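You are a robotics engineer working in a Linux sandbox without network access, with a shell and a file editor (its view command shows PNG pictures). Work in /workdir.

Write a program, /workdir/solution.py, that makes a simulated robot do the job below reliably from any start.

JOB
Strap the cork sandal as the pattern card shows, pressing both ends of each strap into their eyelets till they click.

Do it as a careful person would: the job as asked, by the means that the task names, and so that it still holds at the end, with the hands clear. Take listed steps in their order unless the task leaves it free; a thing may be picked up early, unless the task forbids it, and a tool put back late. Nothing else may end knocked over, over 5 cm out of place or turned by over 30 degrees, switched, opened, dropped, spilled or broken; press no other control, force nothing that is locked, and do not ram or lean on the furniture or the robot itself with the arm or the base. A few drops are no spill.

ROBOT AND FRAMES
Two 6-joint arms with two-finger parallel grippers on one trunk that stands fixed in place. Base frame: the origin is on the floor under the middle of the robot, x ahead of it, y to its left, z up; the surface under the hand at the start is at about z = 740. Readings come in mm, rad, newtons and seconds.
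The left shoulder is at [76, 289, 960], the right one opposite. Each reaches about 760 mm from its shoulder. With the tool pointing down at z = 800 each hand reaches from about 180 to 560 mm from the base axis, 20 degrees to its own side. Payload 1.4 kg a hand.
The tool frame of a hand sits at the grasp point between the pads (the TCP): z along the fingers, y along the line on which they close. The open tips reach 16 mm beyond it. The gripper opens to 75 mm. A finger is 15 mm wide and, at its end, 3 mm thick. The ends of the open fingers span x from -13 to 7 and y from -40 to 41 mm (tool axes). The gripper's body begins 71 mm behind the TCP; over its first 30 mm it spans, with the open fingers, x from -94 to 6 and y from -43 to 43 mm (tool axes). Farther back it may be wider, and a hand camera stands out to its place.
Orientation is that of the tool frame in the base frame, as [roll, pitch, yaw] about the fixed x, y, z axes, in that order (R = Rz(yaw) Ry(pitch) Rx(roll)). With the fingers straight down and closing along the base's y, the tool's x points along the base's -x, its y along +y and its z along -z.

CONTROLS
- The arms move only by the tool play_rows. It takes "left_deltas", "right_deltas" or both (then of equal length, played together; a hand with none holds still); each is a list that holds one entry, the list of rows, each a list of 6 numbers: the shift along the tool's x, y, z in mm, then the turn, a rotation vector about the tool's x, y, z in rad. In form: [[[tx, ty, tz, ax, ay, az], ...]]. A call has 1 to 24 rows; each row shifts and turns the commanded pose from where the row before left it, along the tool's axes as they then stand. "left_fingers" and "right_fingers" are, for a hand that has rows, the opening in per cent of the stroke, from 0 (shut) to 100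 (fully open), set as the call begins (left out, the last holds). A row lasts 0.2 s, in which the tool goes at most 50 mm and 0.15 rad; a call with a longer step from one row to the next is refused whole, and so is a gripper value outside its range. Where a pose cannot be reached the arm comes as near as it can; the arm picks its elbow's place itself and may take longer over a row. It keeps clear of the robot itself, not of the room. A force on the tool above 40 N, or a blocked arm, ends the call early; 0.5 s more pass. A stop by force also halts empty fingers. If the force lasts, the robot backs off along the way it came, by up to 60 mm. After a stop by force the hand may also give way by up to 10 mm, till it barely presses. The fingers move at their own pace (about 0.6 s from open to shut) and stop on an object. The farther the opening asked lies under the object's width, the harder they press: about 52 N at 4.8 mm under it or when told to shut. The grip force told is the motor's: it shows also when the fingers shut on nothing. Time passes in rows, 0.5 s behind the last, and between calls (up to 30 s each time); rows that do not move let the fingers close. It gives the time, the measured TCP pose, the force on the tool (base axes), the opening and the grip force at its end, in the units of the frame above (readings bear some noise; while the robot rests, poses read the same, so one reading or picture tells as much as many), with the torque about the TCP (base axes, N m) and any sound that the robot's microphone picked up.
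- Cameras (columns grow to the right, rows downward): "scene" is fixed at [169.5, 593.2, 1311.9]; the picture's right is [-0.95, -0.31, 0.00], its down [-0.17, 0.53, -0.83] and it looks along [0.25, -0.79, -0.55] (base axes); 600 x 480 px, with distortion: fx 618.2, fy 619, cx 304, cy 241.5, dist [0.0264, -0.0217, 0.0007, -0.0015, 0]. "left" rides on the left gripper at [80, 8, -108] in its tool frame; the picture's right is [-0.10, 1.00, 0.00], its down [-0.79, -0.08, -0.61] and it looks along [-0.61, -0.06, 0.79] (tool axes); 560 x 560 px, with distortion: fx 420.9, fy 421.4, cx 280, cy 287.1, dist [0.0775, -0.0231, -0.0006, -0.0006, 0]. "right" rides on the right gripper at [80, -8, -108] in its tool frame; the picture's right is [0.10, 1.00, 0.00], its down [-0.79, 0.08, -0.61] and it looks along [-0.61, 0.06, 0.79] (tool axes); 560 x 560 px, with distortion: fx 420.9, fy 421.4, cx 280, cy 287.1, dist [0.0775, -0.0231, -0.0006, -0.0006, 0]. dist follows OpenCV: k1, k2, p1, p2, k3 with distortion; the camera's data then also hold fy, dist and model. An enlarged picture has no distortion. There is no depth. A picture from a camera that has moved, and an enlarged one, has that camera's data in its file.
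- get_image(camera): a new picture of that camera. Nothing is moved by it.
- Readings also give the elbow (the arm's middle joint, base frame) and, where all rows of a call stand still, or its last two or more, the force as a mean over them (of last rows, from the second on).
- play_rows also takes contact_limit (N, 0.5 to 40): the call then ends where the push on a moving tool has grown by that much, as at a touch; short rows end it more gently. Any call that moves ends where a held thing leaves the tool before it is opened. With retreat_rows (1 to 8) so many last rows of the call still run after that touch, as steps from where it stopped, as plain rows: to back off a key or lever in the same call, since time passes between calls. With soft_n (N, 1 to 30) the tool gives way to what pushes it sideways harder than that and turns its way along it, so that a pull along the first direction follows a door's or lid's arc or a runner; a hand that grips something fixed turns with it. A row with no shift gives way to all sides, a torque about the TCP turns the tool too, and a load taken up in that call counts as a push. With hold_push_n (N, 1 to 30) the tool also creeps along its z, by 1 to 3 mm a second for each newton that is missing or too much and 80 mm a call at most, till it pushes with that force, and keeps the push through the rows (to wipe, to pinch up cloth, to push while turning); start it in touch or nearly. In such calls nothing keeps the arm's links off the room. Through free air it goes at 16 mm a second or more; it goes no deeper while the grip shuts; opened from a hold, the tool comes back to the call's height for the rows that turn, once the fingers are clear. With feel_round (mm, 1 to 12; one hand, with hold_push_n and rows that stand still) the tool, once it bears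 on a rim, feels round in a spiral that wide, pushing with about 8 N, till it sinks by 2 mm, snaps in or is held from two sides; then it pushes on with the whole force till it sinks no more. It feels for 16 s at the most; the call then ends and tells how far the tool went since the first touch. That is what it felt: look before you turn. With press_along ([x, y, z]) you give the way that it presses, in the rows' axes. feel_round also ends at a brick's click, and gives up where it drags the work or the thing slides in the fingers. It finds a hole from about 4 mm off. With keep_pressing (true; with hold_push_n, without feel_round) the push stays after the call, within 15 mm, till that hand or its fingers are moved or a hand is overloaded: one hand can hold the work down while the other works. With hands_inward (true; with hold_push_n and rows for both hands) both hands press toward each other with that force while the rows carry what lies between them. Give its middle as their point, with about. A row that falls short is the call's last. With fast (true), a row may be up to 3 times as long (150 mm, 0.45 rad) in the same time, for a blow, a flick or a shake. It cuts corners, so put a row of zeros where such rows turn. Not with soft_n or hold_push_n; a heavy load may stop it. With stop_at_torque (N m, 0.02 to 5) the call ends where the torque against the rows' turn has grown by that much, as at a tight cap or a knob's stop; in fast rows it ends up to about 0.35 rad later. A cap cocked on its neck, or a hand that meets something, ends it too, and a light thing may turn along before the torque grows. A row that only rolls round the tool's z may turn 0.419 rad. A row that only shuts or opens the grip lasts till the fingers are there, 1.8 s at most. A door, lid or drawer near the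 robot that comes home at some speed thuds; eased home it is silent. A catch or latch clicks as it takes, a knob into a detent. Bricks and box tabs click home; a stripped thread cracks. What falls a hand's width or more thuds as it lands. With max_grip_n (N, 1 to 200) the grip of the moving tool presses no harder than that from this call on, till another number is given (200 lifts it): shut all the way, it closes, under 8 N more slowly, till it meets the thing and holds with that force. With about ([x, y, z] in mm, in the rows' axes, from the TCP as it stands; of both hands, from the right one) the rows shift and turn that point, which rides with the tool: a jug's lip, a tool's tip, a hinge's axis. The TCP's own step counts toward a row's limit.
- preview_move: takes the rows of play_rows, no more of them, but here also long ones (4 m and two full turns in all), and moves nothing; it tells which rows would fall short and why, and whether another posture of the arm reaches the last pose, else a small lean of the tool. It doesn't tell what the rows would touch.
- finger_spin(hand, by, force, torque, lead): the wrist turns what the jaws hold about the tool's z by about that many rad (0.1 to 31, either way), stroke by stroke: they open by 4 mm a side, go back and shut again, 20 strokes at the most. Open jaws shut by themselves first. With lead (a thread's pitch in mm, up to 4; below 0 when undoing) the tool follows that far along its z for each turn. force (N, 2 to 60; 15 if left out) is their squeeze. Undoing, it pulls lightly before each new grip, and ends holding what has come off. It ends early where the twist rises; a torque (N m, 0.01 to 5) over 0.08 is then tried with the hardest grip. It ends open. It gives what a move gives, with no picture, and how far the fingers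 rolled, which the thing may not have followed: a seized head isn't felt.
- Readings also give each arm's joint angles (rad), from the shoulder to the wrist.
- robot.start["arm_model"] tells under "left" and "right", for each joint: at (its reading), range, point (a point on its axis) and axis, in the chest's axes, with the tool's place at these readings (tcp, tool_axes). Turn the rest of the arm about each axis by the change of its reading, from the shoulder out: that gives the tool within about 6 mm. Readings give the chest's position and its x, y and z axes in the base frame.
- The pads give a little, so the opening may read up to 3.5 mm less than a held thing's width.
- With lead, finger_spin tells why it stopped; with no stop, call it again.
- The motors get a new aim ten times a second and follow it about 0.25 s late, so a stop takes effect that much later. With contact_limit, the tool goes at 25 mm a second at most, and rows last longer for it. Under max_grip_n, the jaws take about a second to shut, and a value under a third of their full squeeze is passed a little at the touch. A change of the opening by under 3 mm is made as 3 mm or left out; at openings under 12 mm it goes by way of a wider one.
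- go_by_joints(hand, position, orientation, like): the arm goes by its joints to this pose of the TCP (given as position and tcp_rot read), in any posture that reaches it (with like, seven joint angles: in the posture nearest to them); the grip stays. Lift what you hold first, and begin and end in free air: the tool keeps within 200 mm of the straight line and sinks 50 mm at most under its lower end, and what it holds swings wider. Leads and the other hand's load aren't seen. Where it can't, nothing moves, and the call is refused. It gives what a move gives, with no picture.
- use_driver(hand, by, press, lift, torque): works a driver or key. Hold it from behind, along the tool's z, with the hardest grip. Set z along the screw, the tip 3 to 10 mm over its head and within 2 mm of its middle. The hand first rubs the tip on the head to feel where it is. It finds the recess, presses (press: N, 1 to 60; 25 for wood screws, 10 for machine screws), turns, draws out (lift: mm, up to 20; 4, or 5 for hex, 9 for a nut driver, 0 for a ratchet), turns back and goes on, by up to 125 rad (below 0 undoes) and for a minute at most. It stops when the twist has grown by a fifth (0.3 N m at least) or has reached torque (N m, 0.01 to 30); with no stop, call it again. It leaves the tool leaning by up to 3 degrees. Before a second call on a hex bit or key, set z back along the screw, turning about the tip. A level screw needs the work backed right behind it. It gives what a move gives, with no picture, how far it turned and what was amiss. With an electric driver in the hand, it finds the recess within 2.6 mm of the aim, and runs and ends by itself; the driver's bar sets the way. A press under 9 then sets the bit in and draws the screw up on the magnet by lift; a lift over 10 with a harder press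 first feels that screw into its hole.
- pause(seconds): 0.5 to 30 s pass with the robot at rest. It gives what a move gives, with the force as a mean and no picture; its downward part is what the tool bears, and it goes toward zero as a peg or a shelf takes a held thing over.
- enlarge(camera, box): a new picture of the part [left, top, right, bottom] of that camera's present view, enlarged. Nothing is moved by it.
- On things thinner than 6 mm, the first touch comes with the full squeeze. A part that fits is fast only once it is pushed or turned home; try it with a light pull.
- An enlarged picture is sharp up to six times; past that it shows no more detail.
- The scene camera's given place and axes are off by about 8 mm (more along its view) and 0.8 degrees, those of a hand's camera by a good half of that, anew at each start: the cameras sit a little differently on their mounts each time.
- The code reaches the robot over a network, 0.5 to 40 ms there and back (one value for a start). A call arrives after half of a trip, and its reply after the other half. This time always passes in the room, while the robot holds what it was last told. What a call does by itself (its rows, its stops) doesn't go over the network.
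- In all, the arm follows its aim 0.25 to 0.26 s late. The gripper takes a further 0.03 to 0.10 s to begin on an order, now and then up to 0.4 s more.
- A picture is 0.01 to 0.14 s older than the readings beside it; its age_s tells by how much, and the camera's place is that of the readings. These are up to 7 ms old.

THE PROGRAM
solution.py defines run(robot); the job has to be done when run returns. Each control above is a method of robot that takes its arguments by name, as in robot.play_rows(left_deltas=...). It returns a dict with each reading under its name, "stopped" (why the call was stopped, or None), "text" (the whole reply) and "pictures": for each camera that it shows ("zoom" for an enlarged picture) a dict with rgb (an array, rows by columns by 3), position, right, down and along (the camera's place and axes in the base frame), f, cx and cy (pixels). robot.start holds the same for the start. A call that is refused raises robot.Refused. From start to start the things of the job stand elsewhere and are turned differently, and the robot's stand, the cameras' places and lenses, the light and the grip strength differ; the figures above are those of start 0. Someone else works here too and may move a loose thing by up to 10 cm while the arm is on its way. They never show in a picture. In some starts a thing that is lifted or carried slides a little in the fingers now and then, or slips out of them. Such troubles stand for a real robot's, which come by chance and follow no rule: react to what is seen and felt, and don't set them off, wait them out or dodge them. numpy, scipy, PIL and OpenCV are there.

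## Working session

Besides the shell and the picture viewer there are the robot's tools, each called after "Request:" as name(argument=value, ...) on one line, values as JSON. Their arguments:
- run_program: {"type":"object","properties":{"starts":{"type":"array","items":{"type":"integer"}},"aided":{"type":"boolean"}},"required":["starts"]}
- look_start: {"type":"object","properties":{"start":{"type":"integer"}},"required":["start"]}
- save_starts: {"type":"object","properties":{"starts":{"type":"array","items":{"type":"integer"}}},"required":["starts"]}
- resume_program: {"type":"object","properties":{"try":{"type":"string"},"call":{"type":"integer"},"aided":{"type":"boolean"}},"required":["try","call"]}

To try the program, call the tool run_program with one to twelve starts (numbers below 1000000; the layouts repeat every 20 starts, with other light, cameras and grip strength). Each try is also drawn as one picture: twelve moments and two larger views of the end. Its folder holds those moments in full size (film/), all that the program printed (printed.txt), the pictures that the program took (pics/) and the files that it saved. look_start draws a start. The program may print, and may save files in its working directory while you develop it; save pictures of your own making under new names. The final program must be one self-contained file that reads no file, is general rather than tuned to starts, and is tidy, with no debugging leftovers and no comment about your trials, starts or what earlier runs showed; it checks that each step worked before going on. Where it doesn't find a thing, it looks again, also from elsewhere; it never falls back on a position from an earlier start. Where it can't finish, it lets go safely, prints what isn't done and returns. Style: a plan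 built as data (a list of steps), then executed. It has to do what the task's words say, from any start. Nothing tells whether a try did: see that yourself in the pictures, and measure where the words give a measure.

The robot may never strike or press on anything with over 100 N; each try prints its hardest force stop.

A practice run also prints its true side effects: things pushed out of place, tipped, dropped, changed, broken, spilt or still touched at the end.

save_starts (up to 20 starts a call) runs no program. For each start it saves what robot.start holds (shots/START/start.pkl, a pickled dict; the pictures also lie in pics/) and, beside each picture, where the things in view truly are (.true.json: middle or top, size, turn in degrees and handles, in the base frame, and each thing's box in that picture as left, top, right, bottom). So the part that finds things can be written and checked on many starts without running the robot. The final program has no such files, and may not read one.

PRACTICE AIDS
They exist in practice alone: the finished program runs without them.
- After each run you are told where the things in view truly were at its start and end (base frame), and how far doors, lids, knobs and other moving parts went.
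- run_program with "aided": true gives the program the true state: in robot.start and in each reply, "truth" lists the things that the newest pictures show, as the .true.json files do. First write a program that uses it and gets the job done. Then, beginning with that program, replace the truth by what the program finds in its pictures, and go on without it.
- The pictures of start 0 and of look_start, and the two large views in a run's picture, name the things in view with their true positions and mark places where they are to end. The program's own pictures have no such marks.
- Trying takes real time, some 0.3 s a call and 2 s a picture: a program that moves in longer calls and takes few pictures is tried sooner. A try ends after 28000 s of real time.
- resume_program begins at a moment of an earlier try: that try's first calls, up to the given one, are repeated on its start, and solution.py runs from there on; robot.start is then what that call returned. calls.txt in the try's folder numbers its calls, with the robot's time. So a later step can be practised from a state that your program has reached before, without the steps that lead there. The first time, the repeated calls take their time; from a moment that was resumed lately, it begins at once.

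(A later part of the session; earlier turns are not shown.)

```bash
cd /workdir && cat dev/src/d_rig.py dev/src/e_cal.py
```

```text
# ------------------------------------------------------------------------------------------------- robot

STROKE = 75.0
OPENING = 22.0                      # of the fingers round a barrel
TIP = np.array([7.0, 0.0, 16.0])    # midway between the fingertips' corners on the camera's side, in tool axes
HAND_BOXES = np.array([[[-94, -60, -110], [7, 60, -71]], [[-100, -55, -280], [12, 55, -110]],
                       [[7, -17, -127], [99, 17, -107]]], float)    # the gripper's body, the wrist and the camera
HAND_MARGINS = np.repeat([15, 22, 28], [18, 54, 27])    # that the robot keeps between a hand's points and the other hand
BODY = np.array([[[-500, -500, 0], [180, 500, 865]], [[0, 225, 0], [125, 360, 990]],
                 [[0, -360, 0], [125, -225, 990]]])    # the robot's trunk and shoulders, in the base frame


def hand_points(gap):
    """Points on the outside of a hand whose fingers are gap apart, in tool axes; the fingertips come first."""
    fingers = [(x, side * (gap / 2 + thickness), z) for x, z, thickness in
               ((7, 16, 3), (-2, 16, 3), (-12, 6, 5), (7, 5, 5), (7, -6, 8), (7, -17, 10),
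                (7, -30, 13), (-35, -25, 13), (-65, -50, 18))
               for side in (1, -1)]
    boxes = [point for low, high in HAND_BOXES for point in itertools.product(*np.linspace(low, high, 3).T)]
    return np.array(fingers + boxes)


def box_gap(points, low, high):
    """About how far points lie outside a box (below 0: inside)."""
    return np.maximum(low - points, points - high).max(axis=-1)


def hand_gap(points, gap):
    """About how far points (in tool axes) lie outside a hand whose fingers are gap apart."""
    x, y, z = points[..., 0], np.abs(points[..., 1]) - gap / 2, points[..., 2]
    fingers = np.maximum.reduce([x - 7, z - 16, -71 - z, -y, y - 3 - 0.25 * (16 - z), 0.73 * (z - 16) - 0.69 * (x + 2)])
    return np.minimum.reduce([fingers] + [box_gap(points, *box) for box in HAND_BOXES])


def end_gap(points):
    """About how far points (in an end's frame) lie outside it and the first bit of its cord."""
    radius, z = np.hypot(points[..., 0], points[..., 1]), points[..., 2]
    return np.minimum(np.maximum(radius - 6, np.abs(z + 5) - 8), np.maximum(radius - 2.5, np.abs(z + 15) - 28))


def sight_lines(points, eye):
    """Samples of the lines from points to a camera, closer together near the points."""
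    way = eye - points
    length = np.linalg.norm(way, axis=-1, keepdims=True)
    steps = np.minimum(np.geomspace(1, 250, 28)[:, None], length[..., None, :] - 45)
    return points[..., None, :] + steps * (way / length)[..., None, :]


def clearance(tool, gap=STROKE, card=145):
    """How far a hand keeps from table, jig, sole and card; but for the fingertips, 8 mm count as none."""
    points = apply(tool, hand_points(gap))
    x, _, z = points.T
    gaps = np.minimum.reduce([z - TABLE + 2.5, (card - x) * 0.91 + (z - TABLE) * 0.42]
                             + [box_gap(points, *box) for box in JIG])
    return min(gaps[:12].min(), gaps[12:].min() - 8)


def given_frame(picture):
    """A camera's pose in the base frame as the robot tells it."""
    axes = np.array([picture["right"], picture["down"], picture["along"]], float).T
    return pose(Rotation.from_matrix(axes).as_matrix(), picture["position"])


class Arm:
    """An arm and its camera, with a model of how their true poses differ from what the motors read."""

    # Joint offsets (rad), sag of the joints (rad for each m of lever), the camera's mount, the sole's place.
    USUAL = np.r_[[0] * 6, [0.005, 0.003, 0.011, 0.093, 0.138], [0] * 12]
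    SPREAD = np.r_[[0.04] * 6, [0.007, 0.004, 0.008, 0.04, 0.05], [5] * 3, [0.008] * 3, 25, 25, 8, 0.01, 0.01, 0.05]

    def __init__(self, rig, side):
        self.rig, self.side = rig, side
        self.sign = 1 if side == "left" else -1
        self.chain = Chain(rig.reading, side)
        self.lens = rig.reading["pictures"][side]
        self.mount = inverse(self.read_pose()) @ given_frame(self.lens)
        self.gains = np.ones(3)    # that take the colour cast out of its pictures
        self.base = np.eye(4)
        self.errors = self.USUAL
        self.sole_sights, self.tip_sights, self.calibrated = [], [], False
        self.held = None    # the pose, in the tool's frame, of the strap end between the fingers

    def read(self, name):
        return self.rig.reading[f"{self.side}_{name}"]

    def gap(self):
        return self.read("grip_width")

    def on_barrel(self):
        return 8.5 < self.gap() < 13

    def read_pose(self):
        return pose(Rotation.from_euler("xyz", self.read("tcp_rot")).as_matrix(), self.read("position"))

    def joints(self):
        q = self.chain.solve(self.read_pose())
        return np.delete(self.read("joint angles"), 2) if q is None else q

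    def slack(self, q, errors):
        """How far each joint truly stands from its reading."""
        tool, points, axes = self.chain.forward(q)
        levers = np.sum(axes * np.cross(UP, apply(tool, [-20, 0, -110]) - points), axis=1) / 1000
        elbow = axes[1] @ np.cross(UP, points[2] - points[1]) / 1000
        return errors[:6] + np.r_[0, errors[6] * elbow + errors[7] * levers[1], errors[8:11] * levers[2:5], 0]

    def tool(self, q=None, errors=None):
        q, errors = self.joints() if q is None else q, self.errors if errors is None else errors
        return twist(errors[17:]) @ self.base @ self.chain.forward(q + self.slack(q, errors))[0]

    def eye(self, errors=None):
        """The camera's pose in the tool's frame."""
        return self.mount @ twist((self.errors if errors is None else errors)[11:17])

    def end(self):
        """The pose of the held end."""
        return self.tool() @ self.held

    def solve(self, target):
        q = self.chain.solve(inverse(twist(self.errors[17:]) @ self.base) @ target)
        return None if q is None else q - self.slack(q, self.errors)

    def margin(self, target):
        return self.chain.margin(self.solve(target))

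    def learn(self):
        """Fits the error model to all sights of the sole and of the fingertips."""
        def misfit(errors):
            eye = self.eye(errors)
            parts = [weight @ difference(seen, self.tool(q, errors) @ eye) for q, seen, weight in self.sole_sights]
            parts += [(view.project(point, eye) - pixel) / view.scale(point) / 0.1
                      for view, point, pixel in self.tip_sights]
            return np.concatenate(parts + [(errors - self.USUAL) / self.SPREAD])

        self.errors = least_squares(misfit, self.errors, x_scale=self.SPREAD, loss="soft_l1", f_scale=3,
                                    ftol=1e-4).x

    def correct(self, shift):
        """Takes note, until the model is next fitted, that the hand truly stands by this shift elsewhere."""
        self.errors = self.errors + np.r_[[0] * 17, shift, 0, 0, 0]

    def view(self):
        picture = self.rig.robot.get_image(camera=self.side)["pictures"][self.side]
        return View(picture, self.tool() @ self.eye(), self.gains)

    def zoom(self, point, radius):
        """An enlarged view of all that lies within a radius of a point."""
        wide = View(self.lens, self.tool() @ self.eye())
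        size = np.array(wide.rgb.shape[1::-1])
        half = np.clip(radius * wide.scale(point), 47, size.min() / 2)
        middle = np.clip(wide.project(point), half, size - half)
        box = [int(v) for v in np.r_[middle - half, middle + half]]
        return View(self.rig.robot.enlarge(camera=self.side, box=box)["pictures"]["zoom"], wide.frame, self.gains)

    def move(self, target, **options):
        self.rig.move({self: target}, **options)

    def fingers(self, opening, rest=4):
        """Sets the opening (mm) and waits for so many rows."""
        self.rig.play({self: np.zeros((rest, 6))}, {self: opening})


class Rig:
    """The robot and its latest readings."""

    def __init__(self, robot):
        self.robot, self.reading = robot, robot.start
        self.arms = Arm(self, "left"), Arm(self, "right")
        self.located = False
        self.filled = set()    # the eyelets that are done
        self.snapped = False   # whether the pin that is being pressed has been heard to snap

    def arm(self, side):
        return self.arms[side == "right"]

    def other(self, arm):
        return self.arms[arm.side == "left"]

    def holders(self):
        return [arm for arm in self.arms if arm.held is not None]

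    def empty_eyelets(self):
        return [name for name in EYELETS if name not in self.filled]

    def cords(self, rule=all):
        """Points on the ends that stand on the sole, and along the arch of each strap with all (or any) of them in."""
        points = [EYELETS[name] + height * UP for name in self.filled for height in (5, 15, 25)]
        for colour, *names in PATTERN:
            if rule(name in self.filled for name in names):
                a, b = (EYELETS[name] for name in names)
                half = np.linalg.norm(b - a) / 2
                height = np.sqrt(2 * ((STRAP_LENGTH[colour] - 26) / np.pi) ** 2 - half ** 2)
                points += [(a + b) / 2 + (b - a) / 2 * np.cos(t) + (16 + height * np.sin(t)) * UP
                           for t in np.linspace(0, np.pi, 15)]
        return np.reshape(points, (-1, 3))

    def play(self, rows, openings=None):
        for first in range(0, len(next(iter(rows.values()))), 24):
            order = {f"{arm.side}_deltas": [part[first:first + 24].tolist()] for arm, part in rows.items()}
            order.update({f"{arm.side}_fingers": 100 * gap / STROKE for arm, gap in (openings or {}).items()})
            self.reading = self.robot.play_rows(**order)
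            self.snapped |= any(line.startswith("heard") and "snap" in line for line in self.reading["text"].split("\n"))
            for arm in self.holders():
                if not arm.on_barrel():
                    arm.held = None
                    raise Trouble(f"the end slipped from the {arm.side} hand")
            if self.reading["stopped"]:
                raise Trouble(self.reading["stopped"])

    def move(self, targets, openings=None, step=35.0, within=4.0, tries=2, allowed=12.0):
        """Brings tools to their targets together, and corrects what the soft joints leave."""
        for _ in range(tries):
            goals = {arm: arm.solve(target) for arm, target in targets.items()}
            if min(arm.chain.margin(goal) for arm, goal in goals.items()) < 0:
                raise Trouble("a pose is out of reach")
            for count in itertools.count(1):
                rows = {arm: rows_along(arm.chain, arm.joints(), goal, count) for arm, goal in goals.items()}
                if all(np.linalg.norm(part.reshape(-1, 2, 3) / [[step], [0.12]], axis=2).max() <= 1
                       for part in rows.values()):
                    break
            self.play(rows, openings)
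            left = [difference(arm.tool(), target) for arm, target in targets.items()]
            miss = max(np.linalg.norm(d[:3]) + 30 * np.linalg.norm(d[3:]) for d in left)
            if miss < within:
                break
        if miss > allowed:
            raise Trouble("a hand fell short of its pose")


def rows_along(chain, start, goal, count):
    """Rows from one posture to another: in a straight line where the tool turns little, else joint by joint."""
    first = chain.forward(start)[0]
    whole = difference(first, chain.forward(goal)[0])
    shares = np.linspace(0, 1, count + 1)
    if np.linalg.norm(whole[3:]) < 0.35:
        way = [first @ twist(share * whole) for share in shares]
    else:
        way = [chain.forward(start + share * (goal - start))[0] for share in shares]
    return np.array([difference(a, b) for a, b in zip(way, way[1:])])


# ------------------------------------------------------------------------------------ moving and looking

def room(arm, tool, gap=None, other_tool=None):
    """How far a hand keeps from the body, from the straps on the sole and from a margin round the other hand."""
    other, gap = arm.rig.other(arm), arm.gap() if gap is None else gap
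    between = inverse(tool) @ (other.tool() if other_tool is None else other_tool)
    return min(box_gap(apply(inverse(arm.base) @ tool, hand_points(gap))[:, None], BODY[:, 0], BODY[:, 1]).min(),
               hand_gap(apply(inverse(tool), arm.rig.cords()), gap).min(initial=np.inf),
               (hand_gap(apply(between, hand_points(other.gap())), gap) - HAND_MARGINS).min(),
               (hand_gap(apply(inverse(between), hand_points(gap)), other.gap()) - HAND_MARGINS).min())


def crowding(arm, tools, other_tool=None):
    """A cost that grows as the poses of a hand come near anything else."""
    least = min(room(arm, tool, OPENING, other_tool) for tool in tools)
    return 4 * max(20 - least, 0) + 10 * max(5 - least, 0)


def cord_gap(rig, points):
    """How far points keep from the straps on the sole, as these stand or are about to."""
    return np.linalg.norm(points[:, None] - rig.cords(any), axis=-1).min(initial=np.inf) - 5


def sight_room(arm, eye, target):
    """How far the line from an arm's camera to a target keeps from the other hand and from standing straps."""
    other = arm.rig.other(arm)
    line = target + np.arange(25, np.linalg.norm(eye - target), 8)[:, None] * unit(eye - target)
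    return min(cord_gap(arm.rig, line), hand_gap(apply(inverse(other.tool()), line), other.gap()).min())


def base_pose(arm, rotation, position):
    return twist(arm.errors[17:]) @ arm.base @ pose(rotation, position)


def rest_pose(arm):
    """Out of the other hand's way and high above everything on the table."""
    return base_pose(arm, facing(0, -10), [290, 340 * arm.sign, TABLE_IN_BASE + 220])


def admitted(arm, stops):
    """Whether the robot finds that it can take a hand through these poses."""
    postures = [arm.joints()] + [arm.solve(stop) for stop in stops]
    if min(arm.chain.margin(q) for q in postures[1:]) < 0.01:
        return False
    rows = np.vstack([rows_along(arm.chain, a, b, 4) for a, b in zip(postures, postures[1:])])
    return "fall short" not in arm.rig.robot.preview_move(**{f"{arm.side}_deltas": [rows.tolist()]})["text"]


def route(arm, target, then=()):
    """The stops on the clearest way to a pose from which the hand can go on to some others, or None."""
    def least_gap(tools):
        return np.array([min(clearance(tool, arm.gap()) for tool in tools), min(room(arm, tool) for tool in tools)])

    def shortfall(stops):
        postures = [arm.joints()] + [arm.solve(stop) for stop in stops]
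        if any(q is None for q in postures):
            return np.inf
        tools = [arm.tool(a + share * (b - a)) for a, b in zip(postures, postures[1:]) for share in np.arange(8) / 8]
        return max(0, *(wanted - least_gap(tools)))

    wanted = np.minimum(least_gap([arm.tool(), target]) - 3, 15)
    ways = [[target]] + [[shifted(tool, max(height - tool[2, 3], 0) * UP) for tool in (arm.tool(), target)] + [target]
                         for height in (60, 110, 150)]
    if arm.held is None:
        ways += [[way[0], rest_pose(arm)] + way[1:] for way in ways[1:]]
    for allowed in (0, 12):
        for way in ways:
            if shortfall(way) <= allowed and admitted(arm, way + list(then)):
                return way
    return None


def follow(arm, stops, **options):
    if stops is None:
        raise Trouble(f"the {arm.side} hand has no free way")
    for stop in stops[:-1]:
        if np.abs(difference(arm.tool(), stop)).max() > 0.1:
            arm.move(stop, **{**options, "tries": 1})
    arm.move(stops[-1], **options)


def travel(arm, *targets, **options):
    """Takes a hand to the first of some poses to which there is a way."""
    follow(arm, next(filter(None, (route(arm, target) for target in targets)), None), **options)


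def retire(arm):
    travel(arm, rest_pose(arm), tries=1)


def carry(rig, targets):
    """Takes held ends in straight lines to where they are in the target poses; the hands turn on the way."""
    ways = {arm: (arm.end(), difference(arm.end(), target @ arm.held)) for arm, target in targets.items()}
    count = 1 + int(max(np.linalg.norm(way[3:]) for _, way in ways.values()) / 0.3)
    for share in np.arange(1, count + 1) / count:
        rig.move({arm: start @ twist(share * way) @ inverse(arm.held) for arm, (start, way) in ways.items()},
                 step=14, tries=1, allowed=25)


def viewpoints(arm, ray, target, distances):
    """All safe tool poses from which a ray of the camera (in its axes) meets the target."""
    tools = []
    for heading, tilt, roll, distance in itertools.product(range(-105, 106, 15), range(-45, 31, 15),
                                                           (-20, 0, 20), distances):
        tool = placing(facing(heading, tilt, roll), apply(arm.eye(), distance * unit(np.array(ray, float))), target)
        across = -arm.sign * apply(inverse(arm.base), apply(tool, [0, 0, -200]))[1]
        if across < 90 and arm.margin(tool) > 0.12 and clearance(tool) > 25 and room(arm, tool) > 20:
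            tools.append(tool)
    return tools


def sameness(direction, seen):
    """A cost for looking in about a direction that has been tried."""
    return sum(6 * max(25 - degrees_between(direction, other), 0) for other in seen)


def look_from(arm, target, direction, distance, avoid=()):
    """Takes the camera to where it looks at a target as nearly in a direction as it can, but in none to avoid."""
    def cost(tool):
        eye = (tool @ arm.eye())[:3, 3]
        return (degrees_between(target - eye, direction) + 3 * max(12 - sight_room(arm, eye, target), 0)
                + 6 * np.abs(arm.solve(tool) - arm.joints()).max() + abs(np.linalg.norm(target - eye) - distance) / 10
                + sameness(target - eye, avoid))

    travel(arm, *sorted(viewpoints(arm, (0, -0.3, 1), target, (distance, distance + 60)), key=cost)[:8], tries=1)
    return target - (arm.tool() @ arm.eye())[:3, 3]


def slanting(heading, dip):
    """The direction with this heading that goes down by the dip."""
    return level(heading) * np.cos(np.radians(dip)) - UP * np.sin(np.radians(dip))


# ------------------------------------------------------------------------------------------- calibration

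def locate_sole(rig):
    """Finds the sole roughly, with any camera and from several places, and makes its frame the arms' frame."""
    middle = pose(position=[-400, 0, TABLE - TABLE_IN_BASE])
    pictures = rig.reading["pictures"]
    for heading in (None, 25, 50):
        if heading:
            rig.move({arm: base_pose(arm, facing(-arm.sign * heading, 0), [300, 200 * arm.sign, TABLE_IN_BASE + 250])
                      for arm in rig.arms})
            pictures = {name: rig.robot.get_image(camera=name)["pictures"][name] for name in pictures}
        for name in ("scene", "left", "right"):
            view = View(pictures[name], middle @ given_frame(pictures[name]))
            frame, share = fit_sole(view, search_sole(view, 260, range(-45, 46, 3)))
            sole = view.frame @ inverse(frame)
            if share > 0.45 and sole[2, 2] > 0.98 and abs(sole[2, 3]) < 50:
                sole = pose(turn(np.radians(heading_of(sole[:3, 0])) * UP), sole[:3, 3] * [1, 1, 0])
                for arm in rig.arms:
                    arm.base = inverse(sole) @ middle
                rig.move({arm: rest_pose(arm) for arm in rig.arms}, tries=1)
                rig.located = True
                return
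    raise Trouble("the sole was not found")


def sight_sole(arm, reach=0):
    """Takes a picture. If enough of the sole shows in it near where it should, the arm learns from it."""
    view = arm.view()
    expected = view.frame
    if reach:
        view.frame, _ = fit_sole(view, search_sole(view, reach, range(-9, 10, 3)))
    rings, share, loose = register(view, arm.rig.empty_eyelets(), 8, (10, 0.08))
    if rings + 10 * share > 5 and np.linalg.norm(difference(view.frame, expected)[3:]) < 0.2:
        loose = np.c_[loose, leeway(0.5, 0.002, 150)]
        arm.sole_sights.append((arm.joints(), view.frame, np.linalg.inv(np.linalg.cholesky(loose @ loose.T))))
        arm.learn()
        if not arm.calibrated:
            colour = np.median(colours(view, OUTLINE - 9 * OUTWARD), axis=0) + 1
            arm.gains *= (CORK * colour[1] / colour) ** (1 / len(arm.sole_sights))
    else:
        view.frame = expected
    return view


def calibrate(rig, side):
    """A hand looks at the sole from postures as unlike as can be, and at each fingertip against the cork."""
    arm = rig.arm(side)
    arm.fingers(STROKE, 1)
    postures = [arm.solve(tool) for tool in viewpoints(arm, (0, -0.25, 1), np.zeros(3), (210, 260))
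                if (tool @ arm.eye())[2, 3] > 100]
    if not postures:
        raise Trouble("the sole is out of reach")
    chosen = [min(postures, key=lambda q: np.linalg.norm(q - arm.joints()))]
    for _ in range(13):
        chosen.append(max(postures, key=lambda q: min(np.linalg.norm((q - c) * [2, 2, 1, 1, 1.5, 0.6]) for c in chosen)))
    for batch in chosen[:8], chosen[8:11], chosen[11:]:
        while batch and len(arm.sole_sights) < 8:
            batch.sort(key=lambda q: np.abs(q - arm.joints()).max())
            stops = route(arm, arm.tool(batch.pop(0)))
            if stops:
                follow(arm, stops, tries=1)
                sight_sole(arm, 60 if len(arm.sole_sights) < 4 else 0)
    if len(arm.sole_sights) < 5:
        raise Trouble(f"the {arm.side} camera saw too little of the sole")
    for finger in (1, -1):
        tip = TIP + [0, finger * arm.gap() / 2, 0]
        tools = viewpoints(arm, apply(inverse(arm.eye()), tip), np.array([50.0, 0, 0]), (220, 250))
        tools.sort(key=lambda tool: np.abs(arm.solve(tool) - arm.joints()).max() - (tool @ arm.eye())[2, 3] / 150)
        for first in range(0, 32, 8):
            travel(arm, *tools[first:first + 8], tries=1)
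            view = arm.zoom(apply(arm.tool(), tip), 15)
            view.frame = arm.eye()
            pixel = find_fingertip(view, tip)
            if pixel is not None:
                arm.tip_sights.append((view, tip, pixel))
                break
        else:
            raise Trouble(f"a fingertip of the {arm.side} hand was not seen")
    arm.learn()
    arm.calibrated = True
    retire(arm)
```

```bash
cd /workdir && cat dev/src/f_take.py
```

```text
# ------------------------------------------------------------------------------------------ taking an end

PAD_POINT = np.array([3.3, 0.0, 12.3])    # where a held barrel's axis crosses the pads, in tool axes
PAD_SETBACK = 8.0                         # and how far behind the end's middle that is
LYING = TABLE + 6


def hold(slant):
    """An end's pose in the tool's frame, with the pin turned from the fingers by the slant, away from the camera."""
    rotation = turn([0, -np.radians(slant), 0])
    return pose(rotation, PAD_POINT + PAD_SETBACK * rotation[:, 2])


def slant_of(held):
    return np.degrees(np.arctan2(-held[0, 2], held[2, 2]))


def upright(held, heading, place):
    """The tool pose with this heading that holds an end pin down, with its middle at a place."""
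    roll = np.degrees(np.arcsin(held[1, 2]))
    rotation = facing(heading, 0, roll) @ turn([0, np.radians(slant_of(held)), 0])
    return placing(rotation, held[:3, 3], place)


def tool_heading(tool):
    return heading_of(np.cross(tool[:3, 1], UP))


def easy_heading(arm, held):
    """The heading that keeps a hand with an upright end on its own side of the sole."""
    return arm.sign * (75 if slant_of(held) > 0 else -50)


def unease(arm, *tools):
    """A cost that grows as poses come near the limits of the arm."""
    margin = min(arm.margin(tool) for tool in tools)
    return 300 * max(0.3 - margin, 0) + 1000 * (margin < 0.04)


def refit(views, guess, doubt, swing):
    """Fits a loose end anew; its axis may turn by about swing (rad), but one that lies on the table stays level."""
    lying = guess[2, 3] < LYING + 5

    def prior(end, _):
        return np.r_[(end[:3, 3] - guess[:3, 3]) / 4, (end[:3, 2] - guess[:3, 2]) / swing,
                     lying * end[2, 2] / 0.02, lying * (end[2, 3] - LYING) / 2]

    end, _, lengths = fit_end(views, guess, [doubt * np.eye(6, 2)] * len(views), prior, (4, 2.5, 1.5, 0.9))
    return pointing(end[:3, 2] * [1, 1, not lying], end[:3, 3]), min(lengths)


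def find_ends(views, places):
    """The ends that all the views show near some places."""
    ends = []
    for place in places:
        lying = place[2] < LYING + 5
        end, score = search_end(views, place, lying)
        if score > 0.35:
            end, length = refit(views, end, 1.0, 0.2)
            if length > 24:
                ray = end[:3, 3] - views[0].frame[:3, 3]
                ends.append(shifted(end, lying * ray * (LYING - end[2, 3]) / ray[2]))
    return ends


def table_spots(view):
    """Where the brass patches that a view shows beside the jig would be if they were ends that lie on the table."""
    eye, spots, places = view.frame[:3, 3], brass_spots(view), []
    for ray in view.rays(spots) if len(spots) else []:
        passes = eye + np.outer(np.array([LYING, 16]) - eye[2], ray / min(ray[2], -0.5))
        if ray[2] < -0.5 and box_gap(passes[:, :2], *JIG[0, :, :2]).min() > 0:
            places.append(passes[0])
    return places


def survey(arm, target, radius, directions):
    """Looks at a target in one direction after another; yields each pair of views and the loose ends near it in both."""
    rig, views, seen = arm.rig, [], []
    taken = [(place, 8) for place in EYELETS.values()] + [(EYELETS[name] + 10 * UP, 12) for name in rig.filled]
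    taken += [(hand.end()[:3, 3], 40) for hand in rig.holders()]
    arm.fingers(STROKE, 1)
    for heading, dip in directions:
        seen.append(look_from(arm, target, slanting(-arm.sign * heading, dip), 250, seen))
        views.append(sight_sole(arm))
        for pair in ([earlier, views[-1]] for earlier in views[:-1]):
            places = [place for place in crossings(*pair) if np.linalg.norm(place - target) < radius
                      and place[2] > LYING - 8 and all(np.linalg.norm(place - spot) > size for spot, size in taken)]
            yield pair, find_ends(pair, places)


def backed_off(tool, distance=40):
    return tool @ pose(position=[0, 0, -distance])


def approach(end, held, distance):
    """The tool pose at a distance before a grasp: over an end that lies on the table, else back along the fingers."""
    tool = end @ inverse(held)
    return shifted(tool, (distance + 0.5) * UP) if end[2, 3] < LYING + 4 else backed_off(tool, distance)


def grasps(arm, end, slant):
    """The ways in which a hand can take an end, as (cost, the end, its pose in the tool's frame)."""
    ways = []
    for spin, aside in itertools.product(range(0, 360, 6), (0, -3, 3) if end[2, 3] < 0 else (0,)):
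        held = shifted(hold(slant), [0, aside, 0]) @ pose(turn(np.radians(spin) * UP))
        tools = end @ inverse(held), approach(end, held, 40)
        clear = min(clearance(tool, OPENING, max(145, end[0, 3] + 25)) for tool in tools)
        if clear > 0 and unease(arm, *tools) < 1000:
            veer = abs((tool_heading(tools[0]) - easy_heading(arm, held) + 180) % 360 - 180)
            ways.append((unease(arm, *tools) + crowding(arm, tools) + 15 * max(3 - clear, 0) + 3 * abs(aside)
                         + veer / 2 + 70 * abs(tools[0][2, 1]), end, held))
    return ways


def grip(arm, ways):
    """Comes up to a loose end by the best of some ways, looks again as it does, and takes it by the barrel."""
    arm.fingers(OPENING, 1)
    for _, end, held in sorted(ways, key=lambda way: way[0])[:12]:
        beyond = shifted(approach(end, held, -3), 8 * unit(arm.rig.other(arm).tool()[:3, 3] - end[:3, 3]))
        stops = route(arm, approach(end, held, 40), [beyond])
        if stops:
            break
    else:
        raise Trouble("no end of the strap is within reach")
    follow(arm, stops)
    for distance, within in (14, 2), (4, 1.2):
        close = arm.zoom(end[:3, 3], 18 + distance)
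        fitted, length = refit([close], shifted(end, misplacement(close, end, distance - 2)), 0.01, 0.08)
        if length < 20:
            raise Trouble("the strap's end is no longer where it was seen")
        end = pose(turn(np.cross(end[:3, 2], fitted[:3, 2])) @ end[:3, :3], fitted[:3, 3])
        arm.move(approach(end, held, distance), step=6, within=within)
    arm.move(approach(end, held, 0), step=2, tries=1)
    arm.fingers(0, 6)
    if not arm.on_barrel():
        raise Trouble("the fingers missed the barrel")
    held = inverse(arm.tool()) @ end
    arm.held = pose(hold(slant_of(held))[:3, :3], held[:3, 3] * [1, 0, 1])


def release(arm):
    """Opens the fingers and draws them back."""
    arm.held = None
    arm.fingers(OPENING)
    if arm.tool()[2, 3] < 200:
        arm.move(backed_off(arm.tool(), 50), step=10, within=10)


def lay_down(arm):
    """Lays a strap that hangs from a hand on the table beside the jig."""
    held = hold(-40) if arm.held is None else arm.held
    tools = [upright(held, easy_heading(arm, held) + veer, np.array([x, arm.sign * y, TABLE + 25]))
             for x, y, veer in itertools.product((0, -40, 40), (230, 200, 170), (0, -20, 20))]
    tool = min(tools, key=lambda tool: unease(arm, tool, shifted(tool, 150 * UP)))
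    arm.move(shifted(arm.tool(), max(150 - arm.tool()[2, 3], 0) * UP), step=15, tries=1)
    travel(arm, shifted(tool, 150 * UP), step=20, tries=1)
    arm.move(tool, step=15)
    release(arm)
    retire(arm)


def own_eyelet(arm, colour):
    """A strap's eyelet on the side of an arm."""
    return next(name for name in EYELETS if COLOUR[name] == colour and name[1] == arm.side[0].upper())


def plugged(rig, colour):
    return sum(COLOUR[name] == colour for name in rig.filled)


def lying_grasps(arm, colour):
    """Searches the table on a hand's side for a strap."""
    ways = []
    arm.fingers(STROKE, 1)
    for x, y in (70, 140), (70, 220), (-80, 170), (0, 100), (0, 290), (140, 180):
        look_from(arm, np.array([x, y * arm.sign, TABLE]), -UP, 300)
        view = sight_sole(arm)
        ends = [end for end in find_ends([view], table_spots(view)) if strap_colour([view], end) == colour]
        ways += [way for end in ends for way in grasps(arm, end, 45)]
        if any(way[0] < 150 for way in ways):
            break
    return ways


def stray_grasps(arm, colour):
    """Searches on and round the sole for a loose end of a strap, however it lies or hangs."""
    x, y, _ = EYELETS[own_eyelet(arm, colour)]
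    for target in (x, 2.5 * y, 0), (x - 70, y, 0), (x + 50, 0, 0), (x, -3 * y, 0):
        for views, ends in survey(arm, np.array(target), 180, [(25, 50), (75, 50), (50, 25)]):
            ways = [way for end in ends if strap_colour(views, end) == colour
                    for slant in (-40, -20, 0, 20, 45) for way in grasps(arm, end, slant)]
            if ways:
                return ways
    return []


def fetch(arms, colour, searches):
    """The first hand that finds a loose end of a strap within its reach takes it."""
    for search, arm in itertools.product(searches, arms):
        if ways := search(arm, colour):
            grip(arm, ways)
            return arm
        retire(arm)
    raise Trouble("no loose end of it was found within reach")


def pick_up(rig, colour):
    """Takes an end of a strap from the table, with the hand on whose side it lies."""
    first = next(names[0] for strap, *names in PATTERN if strap == colour)
    arm = fetch(sorted(rig.arms, key=lambda hand: own_eyelet(hand, colour) != first), colour,
                [lying_grasps, stray_grasps])
    arm.move(shifted(arm.tool(), 150 * UP), tries=1, step=20)


def hanging_grasps(arm, end):
    """The ways to take an end that hangs pin down; the steeper it hangs, the nearer its cord comes to the gripper."""
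    dip = 90 - degrees_between(end[:3, 2], -UP)
    slant = -40 - 0.75 * np.clip(dip - 72, 0, 12)
    return [(cost + extra, end, held) for option, extra in ((slant, 0), (max(slant - 6, -51), 30)) if dip > 35
            for cost, _, held in grasps(arm, end, option)]


def present(arm, colour):
    """Turns the held end pin down where the other hand can best take the free one; gives that end's likely pose."""
    taker, ways, drop = arm.rig.other(arm), [], STRAP_DROP[colour]
    for x, y, height, veer in itertools.product((-90, -60, -30, 0, 30), (20, 50, 80), (55, 75), (-20, -10, 0, 10)):
        heading = easy_heading(arm, arm.held) + arm.sign * veer
        place = np.array([x, arm.sign * y, height + drop])
        tool = upright(arm.held, heading, place)
        free = pointing(slanting(heading + 180, 50 + 0.32 * drop), place - 96 * level(heading) - drop * UP)
        cost = unease(arm, tool) + abs(veer) / 2 + abs(x + 30) / 5 + abs(y - 50) / 5 + abs(height - 75) / 2
        cost += 3 * max(55 - np.linalg.norm(arm.rig.cords() - free[:3, 3], axis=1).min(initial=99), 0)
        ways.append((cost, heading, tool, free))
    ways = [(cost + min([way[0] for way in hanging_grasps(taker, free)], default=1000), heading, tool, free)
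            for cost, heading, tool, free in sorted(ways, key=lambda way: way[0])[:25]]
    _, heading, tool, free = min(ways, key=lambda way: way[0])
    aside = [tool[0, 3], arm.sign * 130, max(tool[2, 3], 150)]
    stops = [stop for stop in (pose(facing(heading, tilt), aside) for tilt in range(-30, 31, 5)) if arm.margin(stop) > 0.08]
    for stop in stops[:1] + stops[-1:] + [tool]:
        travel(arm, stop, step=25, tries=1)
    return free


def take_over(rig, colour):
    """Takes the end that hangs from the other hand or, if it was lost later, from its eyelet."""
    if plugged(rig, colour):
        arm = fetch(sorted(rig.arms, key=lambda hand: own_eyelet(hand, colour) in rig.filled), colour, [stray_grasps])
        arm.move(shifted(arm.tool(), (40 - arm.end()[2, 3]) * UP), tries=1, step=12, allowed=25)
        return
    holder, = rig.holders()
    if slant_of(holder.held) < 30:
        lay_down(holder)
        raise Trouble("it had to be laid down for a new grasp")
    arm, free = rig.other(holder), present(holder, colour)[:3, 3]
    for _, ends in survey(arm, free, 75, [(25, 22), (55, 22), (40, 0), (0, 10)]):
        if ways := [way for end in ends for way in hanging_grasps(arm, end)]:
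            return grip(arm, ways)
    raise Trouble("its free end was not found within reach")
```

```bash
cd /workdir && cat dev/src/g_press.py dev/src/h_run.py dev/src/x4.py dev/src/dbg.py
```

```text
# ------------------------------------------------------------------------------------- pressing an end in

STIFFNESS = np.array([300, 260, 200, 12, 12, 12.0])    # of the joints, in N m for each rad
GIVE = np.array([0, 0, 0, 0.01, 0.016, 0])             # what they give that the motors don't read, in rad for each N m
ENTERED = 3.5                                          # a pin that is this deep is surely in its hole
SEATED = 10.3                                          # and one that is this deep is home


def over(arm, heading, name, height, shift=(0, 0, 0)):
    """The tool pose that holds the pin upright with its tip at a height over an eyelet."""
    return upright(arm.held, heading, EYELETS[name] + shift + (height + PIN_TIP[2]) * UP)


def tip_offset(arm, name):
    """Where the held pin's tip is, seen from the middle of an eyelet."""
    return apply(arm.end(), PIN_TIP) - EYELETS[name]


def entered(arm, name):
    offset = tip_offset(arm, name)
    return offset[2] < -ENTERED and np.linalg.norm(offset[:2]) < 6


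def stance(arm, name):
    """The heading with which a hand best presses its end into an eyelet."""
    def cost(heading):
        home = over(arm, heading, name, HOME - PIN_TIP[2])
        tools = home, shifted(home, 25 * UP), backed_off(home)
        return (unease(arm, *tools) + crowding(arm, tools, rest_pose(arm.rig.other(arm)))
                + 0.5 * abs(heading - easy_heading(arm, arm.held)))

    return min(range(-120, 121, 3), key=cost)


def escort_pose(arm, name, lead, avoid=()):
    """Where a hand keeps its end while the other, from the pose lead, presses into an eyelet.

    There the cord is slack, the eyelet is in sight (in no direction to avoid), and the way to its partner is free.
    """
    eyelet, ways = EYELETS[name], []
    sights = eyelet + np.outer([0, 12, 25], UP)
    for bearing, distance, height in itertools.product(range(-50, 51, 10), (0.4, 0.45), (0.22, 0.28)):
        place = eyelet + STRAP_LENGTH[COLOUR[name]] * (height * UP - distance * level(tool_heading(lead) + bearing))
        path = np.linspace(place, EYELETS[PARTNER[name]] + 30 * UP, 12)
        hindrance = 8 * max(15 - cord_gap(arm.rig, np.vstack([path, path - 13 * UP])), 0) + abs(bearing) / 3
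        for veer in range(-63, 64, 7):
            tool = upright(arm.held, easy_heading(arm, arm.held) + veer, place)
            eye = tool @ arm.eye()
            rays, direction = apply(inverse(eye), sights), eyelet - eye[:3, 3]
            if (np.abs(rays[:, :2]) < 0.54 * rays[:, 2:]).all() and arm.margin(tool) > 0.05:
                lines = np.linspace(sights, eye[:3, 3], 40)[6:32].reshape(-1, 3)
                sight = min(hand_gap(apply(inverse(tool), lines), arm.gap()).min(), cord_gap(arm.rig, lines) + 5,
                            end_gap(apply(inverse(tool @ arm.held), lines)).min())
                aside = abs((heading_of(direction) - tool_heading(lead) + 90) % 180 - 90)
                wrap = degrees_between(level(tool_heading(tool)), (eyelet - place) * [1, 1, 0])
                ways.append((unease(arm, tool) + crowding(arm, [tool], lead) + 15 * max(14 - sight, 0) + hindrance
                             + max(45 - aside, 0) / 2 + 3 * max(wrap - 50, 0) + sameness(direction, avoid), tool))
    if not ways:
        raise Trouble(f"the {arm.side} hand has no place beside eyelet {name}")
    return min(ways, key=lambda way: way[0])[1]


def watch(arm, name, heading, avoid=()):
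    """Takes the other hand to where its camera has the arm's eyelet in sight."""
    other = arm.rig.other(arm)
    if other.held is None:
        other.fingers(STROKE, 1)
        look_from(other, EYELETS[name], slanting(heading - other.sign * 70, 30), 260, avoid)
    else:
        carry(arm.rig, {other: escort_pose(other, name, over(arm, heading, name, 0), avoid)})


def measure_end(views, guess, doubt, hands, ends, names):
    """Fits a held end to the pictures of its own hand and of the other, and both pictures to the eyelets in them.

    The end may sit by doubt (mm) elsewhere in its hand. The hands (each a tool pose and an opening) and other ends
    may be in the way. Gives what fit_end gives, and the number of eyelets in each view.
    """
    def carried(frame, index):
        return views[index].frame @ inverse(given[index]) @ frame

    def capped(view, point):
        return view.apart(point, apply(carried(guess, 0), -PIN_TIP)) < 4

    def unclear(view, points):
        eye = view.frame[:3, 3]
        lines = sight_lines(points, eye)
        fingers = np.min([hand_gap(apply(inverse(carried(tool, index)), lines), gap)
                          for index, (tool, gap) in enumerate(hands)], axis=(0, -1))
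        behind = eye + (points - eye) * eye[2] / (eye[2] - points[:, 2:])
        rings = np.linalg.norm(behind[:, None] - list(EYELETS.values()), axis=-1).min(axis=1)
        metal = view.apart(points, [apply(end, [0, 0, z]) for end in ends for z in (-9, -3, 3, 8)])
        return (fingers < 1) | (rings < RING + 1) | (metal < 7.5) | (points[:, 2] < 1) | (view is own and from_behind)

    def prior(end, frames):
        held, back = inverse(frames[0] @ inverse(given[0]) @ hands[0][0]) @ end, apply(end, -PIN_TIP)
        off_cap = [] if cap is None else (own.project(back, frames[0]) - own.project(cap)) / own.scale(cap) / 0.15
        return np.r_[(held[:3, 3] - before[:3, 3] * [1, 0, 1]) / [doubt, 0.4, doubt],
                     (held[:3, 2] - before[:3, 2]) / 0.02, off_cap]

    own, given, before = views[0], [view.frame for view in views], inverse(hands[0][0]) @ guess
    counts, _, leeways = zip(*(register(view, names, 7, (2.5, 0.008), capped) for view in views))
    start = carried(guess, 0)
    from_behind = degrees_between(start[:3, 3] - own.frame[:3, 3], start[:3, 2]) < 35
    cap = find_cap(own, apply(start, -PIN_TIP), 2 * doubt) if from_behind else None
    fits = []
    for slide in np.array([(0, 0, 0), (0, 0, 2), (0, 0, -2), (1.6, 0, 0), (-1.6, 0, 0)]) * doubt:
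        fits.append(fit_end(views, start @ pose(position=slide), leeways, prior, (3.5, 2, 1.2, 0.8), unclear, 0.05))
        if fits[-1][2][1] > 30:
            break
    return *max(fits, key=lambda fit: sum(fit[2])), counts


def sight_end(arm, name, heading, doubt):
    """Learns from the pictures of both hands where a held end is; the other hand moves until it sees it well."""
    rig, other, seen = arm.rig, arm.rig.other(arm), []
    for _ in range(4):
        if seen:
            watch(arm, name, heading, seen)
        middle = (arm.end()[:3, 3] + EYELETS[name]) / 2
        views = [arm.zoom(middle, 65), other.zoom(middle, 30)]
        given = [view.frame for view in views]
        ends = [pointing(-UP, EYELETS[filled] + HOME * UP) for filled in rig.filled]
        ends += [hand.end() for hand in rig.holders() if hand is other]
        hands = [(hand.tool(), hand.gap()) for hand in (arm, other)]
        end, frames, lengths, counts = measure_end(views, arm.end(), doubt, hands, ends, rig.empty_eyelets())
        if lengths[1] > 18 and counts[1]:
            for hand, frame, before in zip((arm, other), frames, given):
                hand.correct(apply(frame @ inverse(before), end[:3, 3]) - end[:3, 3])
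            arm.held = inverse(arm.tool()) @ end
            return
        seen.append(EYELETS[name] - views[1].frame[:3, 3])
    raise Trouble(f"the end over eyelet {name} was not seen well")


def steer(arm, target, within):
    """Brings the pin's tip to where it is in the target pose, as closely as the sticking joints allow."""
    tip = apply(arm.held, PIN_TIP)
    for _ in range(5):
        arm.move(target, step=8, tries=1)
        if np.linalg.norm((apply(arm.tool(), tip) - apply(target, tip)) * [1, 1, 0.4]) < within:
            return


def peck(arm, name, heading, short):
    """Comes down on an eyelet in a zigzag, aiming short by so much: the tip slides ahead when it touches."""
    ahead = -np.sign(slant_of(arm.held)) * level(heading)
    for _ in range(3):
        steer(arm, over(arm, heading, name, 3, -short * ahead), 0.6)
        sight_end(arm, name, heading, 1)
        miss = tip_offset(arm, name) + short * ahead
        if np.linalg.norm(miss[:2]) < 0.9:
            break
    swings = np.array([0, 0, 0, 0, 1, -1, 1, -1, 1, -1, 0])[:, None] * 1.5 * np.cross(UP, ahead)
    shifts = swings - np.linspace(0, 1, len(swings))[:, None] * (miss + 4 * UP)
    postures = [arm.solve(shifted(arm.tool(), shift)) for shift in shifts]
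    arm.rig.play({arm: np.vstack([rows_along(arm.chain, a, b, 1) for a, b in zip(postures, postures[1:])])})


def press(arm, name, heading, least):
    """Pushes straight down ever harder, till the pin proves to miss or has snapped and borne the least force (N)."""
    rig, after = arm.rig, 0
    axes = arm.chain.forward(arm.solve(over(arm, heading, name, tip_offset(arm, name)[2])))[0][:3, :3]
    command, force = arm.joints(), np.array(arm.read("force"))
    for push in np.r_[4:27:1.5, 27, 27]:
        jacobian, lack = arm.chain.jacobian(arm.joints()), push * UP - force
        bend = jacobian @ (GIVE * jacobian[2] * push)
        step = np.r_[-0.4 * lack[:2], -np.clip(0.6 * lack[2], 0, 3), 0, 0, 0]
        righting = np.r_[0, 0, 0, 0.5 * rotvec(turn(-bend[3:]) @ axes @ arm.read_pose()[:3, :3].T)]
        goal = command + jacobian.T @ step / STIFFNESS + np.linalg.solve(jacobian, righting)
        rig.play({arm: np.vstack([rows_along(arm.chain, command, goal, 1), np.zeros((3, 6))])})
        command, force = goal, np.array(arm.read("mean force"))
        after += rig.snapped
        offset = tip_offset(arm, name) + 1000 * bend[:3] * force[2] / push
        missed, astray = push > 11 and offset[2] > -ENTERED, np.linalg.norm(offset * [2.5, 2.5, 1]) > 25
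        if after > 2 and push > least or missed or astray:
            break
    for share in (0.5, 1):
        goal = command + share * (arm.joints() - command)
        rig.play({arm: rows_along(arm.chain, command, goal, 3)})
        command = goal


def shift_grip(arm, name, heading):
    """Takes an end that stands in its eyelet anew, so high up that the fingers can't meet the sole."""
    middle = EYELETS[name] + max(arm.end()[2, 3], HOME) * UP
    slant, arm.held = slant_of(arm.held), None
    for rise in (2, 0, -2):
        held = hold(slant) @ pose(position=[0, 0, rise])
        arm.fingers(OPENING)
        arm.move(upright(held, heading, middle), within=1.5, tries=5)
        arm.fingers(0, 6)
        if arm.on_barrel():
            arm.held = inverse(arm.tool()) @ pose(arm.tool()[:3, :3] @ held[:3, :3], middle)
            return
    raise Trouble(f"the end in eyelet {name} could not be taken anew")


def plug(arm, name, heading):
    """Presses the held end into an eyelet and lets go. A pin that has entered stays in: it would lift the sole."""
    rig = arm.rig
    rig.snapped = False
    try:
        for short in (0.7, 0.7, 2.2, -0.8, 3.7, -2.3):
            if not entered(arm, name):
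                if (height := tip_offset(arm, name)[2]) < 3:
                    arm.move(shifted(arm.tool(), (6 - height) * UP), tries=1)
                sight_end(arm, name, heading, 2.5)
                peck(arm, name, heading, short)
            else:
                shift_grip(arm, name, heading)
            press(arm, name, heading, 15)
            if rig.snapped:
                break
        else:
            raise Trouble(f"it did not snap into eyelet {name}")
        if tip_offset(arm, name)[2] > -SEATED:
            shift_grip(arm, name, heading)
            press(arm, name, heading, 20)
    finally:
        if rig.snapped:
            rig.filled.add(name)
            release(arm)


def press_first(rig, colour):
    """Both hands carry the strap down to the sole, and the one that picked it up presses its end in."""
    arm = max(rig.arms, key=lambda hand: slant_of(hand.held))
    other, name = rig.other(arm), own_eyelet(arm, colour)
    heading = stance(arm, name)
    if not entered(arm, name):
        targets = {arm: over(arm, heading, name, 10, 20 * level(heading)),
                   other: escort_pose(other, name, over(arm, heading, name, 0))}
        rise = {arm: 20 + rig.cords()[:, 2].max(initial=20), other: rig.cords()[:, 2].max(initial=20)}
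        carry(rig, {hand: shifted(targets[hand], rise[hand] * UP) for hand in rig.arms})
        carry(rig, targets)
    plug(arm, name, heading)
    retire(arm)


def press_last(rig, colour):
    """Presses the other end in while the free hand watches."""
    arm, = rig.holders()
    name, = [name for name in rig.empty_eyelets() if COLOUR[name] == colour]
    heading = stance(arm, name)
    if not entered(arm, name):
        carry(rig, {arm: over(arm, heading, name, 22)})
        arm.move(over(arm, heading, name, 10), step=12)
        watch(arm, name, heading)
    plug(arm, name, heading)
    retire(rig.other(arm))
    retire(arm)


# ---------------------------------------------------------------------------------------------- the plan

Step = collections.namedtuple("Step", "title action arguments goal")


def secured(rig, colour):
    """How many ends of the strap that is being worked on are in an eyelet or in a hand."""
    return plugged(rig, colour) + len(rig.holders())


def strap_steps(colour):
    return [Step(f"pick up the {colour} strap", pick_up, [colour], lambda rig: secured(rig, colour) >= 1),
            Step(f"take the {colour} strap's other end", take_over, [colour], lambda rig: secured(rig, colour) >= 2),
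            Step(f"press the {colour} strap's first end in", press_first, [colour],
                 lambda rig: plugged(rig, colour) >= 1),
            Step(f"press the {colour} strap's other end in", press_last, [colour],
                 lambda rig: plugged(rig, colour) == 2)]


PLAN = [Step("find the sole", locate_sole, [], lambda rig: rig.located),
        Step("calibrate the left hand", calibrate, ["left"], lambda rig: rig.arm("left").calibrated),
        Step("calibrate the right hand", calibrate, ["right"], lambda rig: rig.arm("right").calibrated),
        *(step for colour, *_ in PATTERN for step in strap_steps(colour))]
TRIES = 6


def regroup(rig):
    """Takes the hands that hold no end out of the way."""
    for arm in rig.arms:
        if arm.held is None and rig.located:
            release(arm)
            retire(arm)


def half_in(rig):
    """Whether a held end stands in an eyelet."""
    return any(entered(arm, name) for arm in rig.holders() for name in rig.empty_eyelets())


def let_go(rig):
    """Sets down whatever the hands hold and takes them away."""
    tied = half_in(rig) or len(rig.filled) % 2
    for arm in sorted(rig.holders(), key=lambda hand: slant_of(hand.held)):
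        if len(rig.holders()) == 1 and not tied:
            lay_down(arm)
        else:
            release(arm)
            retire(arm)
    regroup(rig)


def attempt(title, action, rig, *arguments):
    """Runs an action, and says so if it does not work."""
    try:
        action(rig, *arguments)
        return True
    except (Trouble, rig.robot.Refused) as trouble:
        print(f"Could not {title}: {trouble}")
        return False


def run(robot):
    """Works at the first step whose goal is not met. Every second failure of a step leads to a new grasp."""
    rig, failures = Rig(robot), collections.Counter()
    while steps := [step for step in PLAN if not step.goal(rig)]:
        step = steps[0]
        if attempt(step.title, step.action, rig, *step.arguments):
            continue
        failures[step.title] += 1
        if failures[step.title] == TRIES:
            attempt("let go", let_go, rig)
            print("Not done:", ", ".join(f"eyelet {name} ({COLOUR[name]})" for name in rig.empty_eyelets()))
            return
        attempt("clear the hands", regroup if failures[step.title] % 2 or half_in(rig) else let_go, rig)
    print("All straps are in.")
TRACE=open('trace.txt','w')
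def tr(*a): print(*a,file=TRACE,flush=True)
for n in ('find_ends','refit','measure_end'): dumped(n)
def tru(rig,colour=''):
    B=[np.array(t['centre']) for _,_,o in LOG for t in (o.get('truth') or []) if t['name']=='cork sandal sole']
    return [(np.array(t['centre'])-B[0]-[0,0,12],t.get('tilt')) for t in rig.robot.truth or [] if t['name'].endswith(colour+' strap end')] if B else []
RIG=[None]
_measure=measure_end
def measure_end(views,guess,*a):
    o=_measure(views,guess,*a); e=o[0]; T=sorted(tru(RIG[0]),key=lambda t:np.linalg.norm(t[0]-e[:3,3]))[:1]
    name=min(EYELETS,key=lambda k:np.linalg.norm(EYELETS[k]-e[:3,3])); tip=lambda e:(apply(e,PIN_TIP)-EYELETS[name]).round(1)
    tr(' ',SPY[0].n,name,'pred',tip(guess),'tip',tip(e),np.degrees(e[:2,2]).round(),np.array(o[2]).round(),np.array(o[3]),*[((t[0]-EYELETS[name]-13*UP).round(1).tolist(),t[1]) for t in T]); return o
_press=press
def press(arm,name,h,least):
    a=tip_offset(arm,name); n=SPY[0].n; _press(arm,name,h,least)
    tr(' ',SPY[0].n,'press',name,least,arm.rig.snapped,SPY[0].n-n,a.round(1),tip_offset(arm,name).round(1))
def off(arm): return (hold(slant_of(arm.held))[:3,:3].T@(arm.held[:3,3]-hold(slant_of(arm.held))[:3,3])).round(1)
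def wrap(step):
    def act(rig,*a):
        RIG[0]=rig
        try: step.action(rig,*a)
        except Exception as e: tr('FAILED',e); raise
        finally:
            STATE(rig); tr(SPY[0].n,step.title,[(h.side,h.gap(),round(slant_of(h.held)),off(h).tolist()) for h in rig.holders()],'t',rig.reading['t'],round(time.process_time()))
    return step._replace(action=act)
PLAN=[wrap(s) for s in PLAN]
_run=run
def run(robot):
    SPY[0]=Spy(robot)
    try: _run(SPY[0])
    except Exception: traceback.print_exc()
    print(SPY[0].n,'calls'); finish()


# ---- development wrapper
import pickle, time, traceback
np.set_printoptions(precision=2, suppress=True, linewidth=200)
LOG = []; DUMP = []
class Spy:
    def __init__(s, robot):
        s.r = robot; s.start = robot.start; s.Refused = robot.Refused; s.n = 0; s.truth = robot.start.get('truth'); LOG.append(('start', {}, robot.start))
    def __getattr__(s, name):
        def call(**k):
            o = getattr(s.r, name)(**k); s.n += 1; LOG.append((name, k, o))
            if name in ('get_image', 'enlarge'): s.truth = o.get('truth')
            x = [l for l in o['text'].split('\n') if not l.startswith(('left', 'right', 'chest', 't:', 'truth', 'stops so'))]
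            if x and x != ['heard: snap'] and name == 'play_rows': tr('   [%d]' % s.n, x)
            return o
        return call
SPY = [None]
def plain(v):
    if isinstance(v, View): return dict(view=True, rgb=np.clip(v.rgb,0,255).astype(np.uint8), frame=v.frame.copy(), focal=v.focal, centre=v.centre, dist=v.dist)
    if isinstance(v, (list, tuple)): return [plain(x) for x in v]
    if isinstance(v, Arm): return v.side
    if isinstance(v, Rig) or callable(v): return None
    if type(v).__name__ == 'End': return dict(end=True, **v.__dict__)
    return v.copy() if isinstance(v, np.ndarray) else v
def dumped(name):
    f = globals()[name]
    def g(*a, **k):
        rec = dict(name=name, args=plain(a), kw={x:plain(y) for x,y in k.items()}, n=SPY[0].n, truth=SPY[0].truth); DUMP.append(rec)
        r = f(*a, **k); rec['out'] = plain(r); return r
    globals()[name] = g
def finish():
    slim = [(n, k, {a: b for a, b in o.items() if a != 'pictures' or n == 'start'}) for n, k, o in LOG]
    pickle.dump(slim, open('log.pkl', 'wb')); pickle.dump(DUMP, open('dump.pkl', 'wb'))
def STATE(rig):
    DUMP.append(dict(name='state',n=SPY[0].n,filled=set(rig.filled),arms={a.side:dict(base=a.base,errors=a.errors.copy(),gains=a.gains.copy(),tip_sights=plain(a.tip_sights),mount=a.mount,held=a.held,sole_sights=list(a.sole_sights)) for a in rig.arms}))
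```

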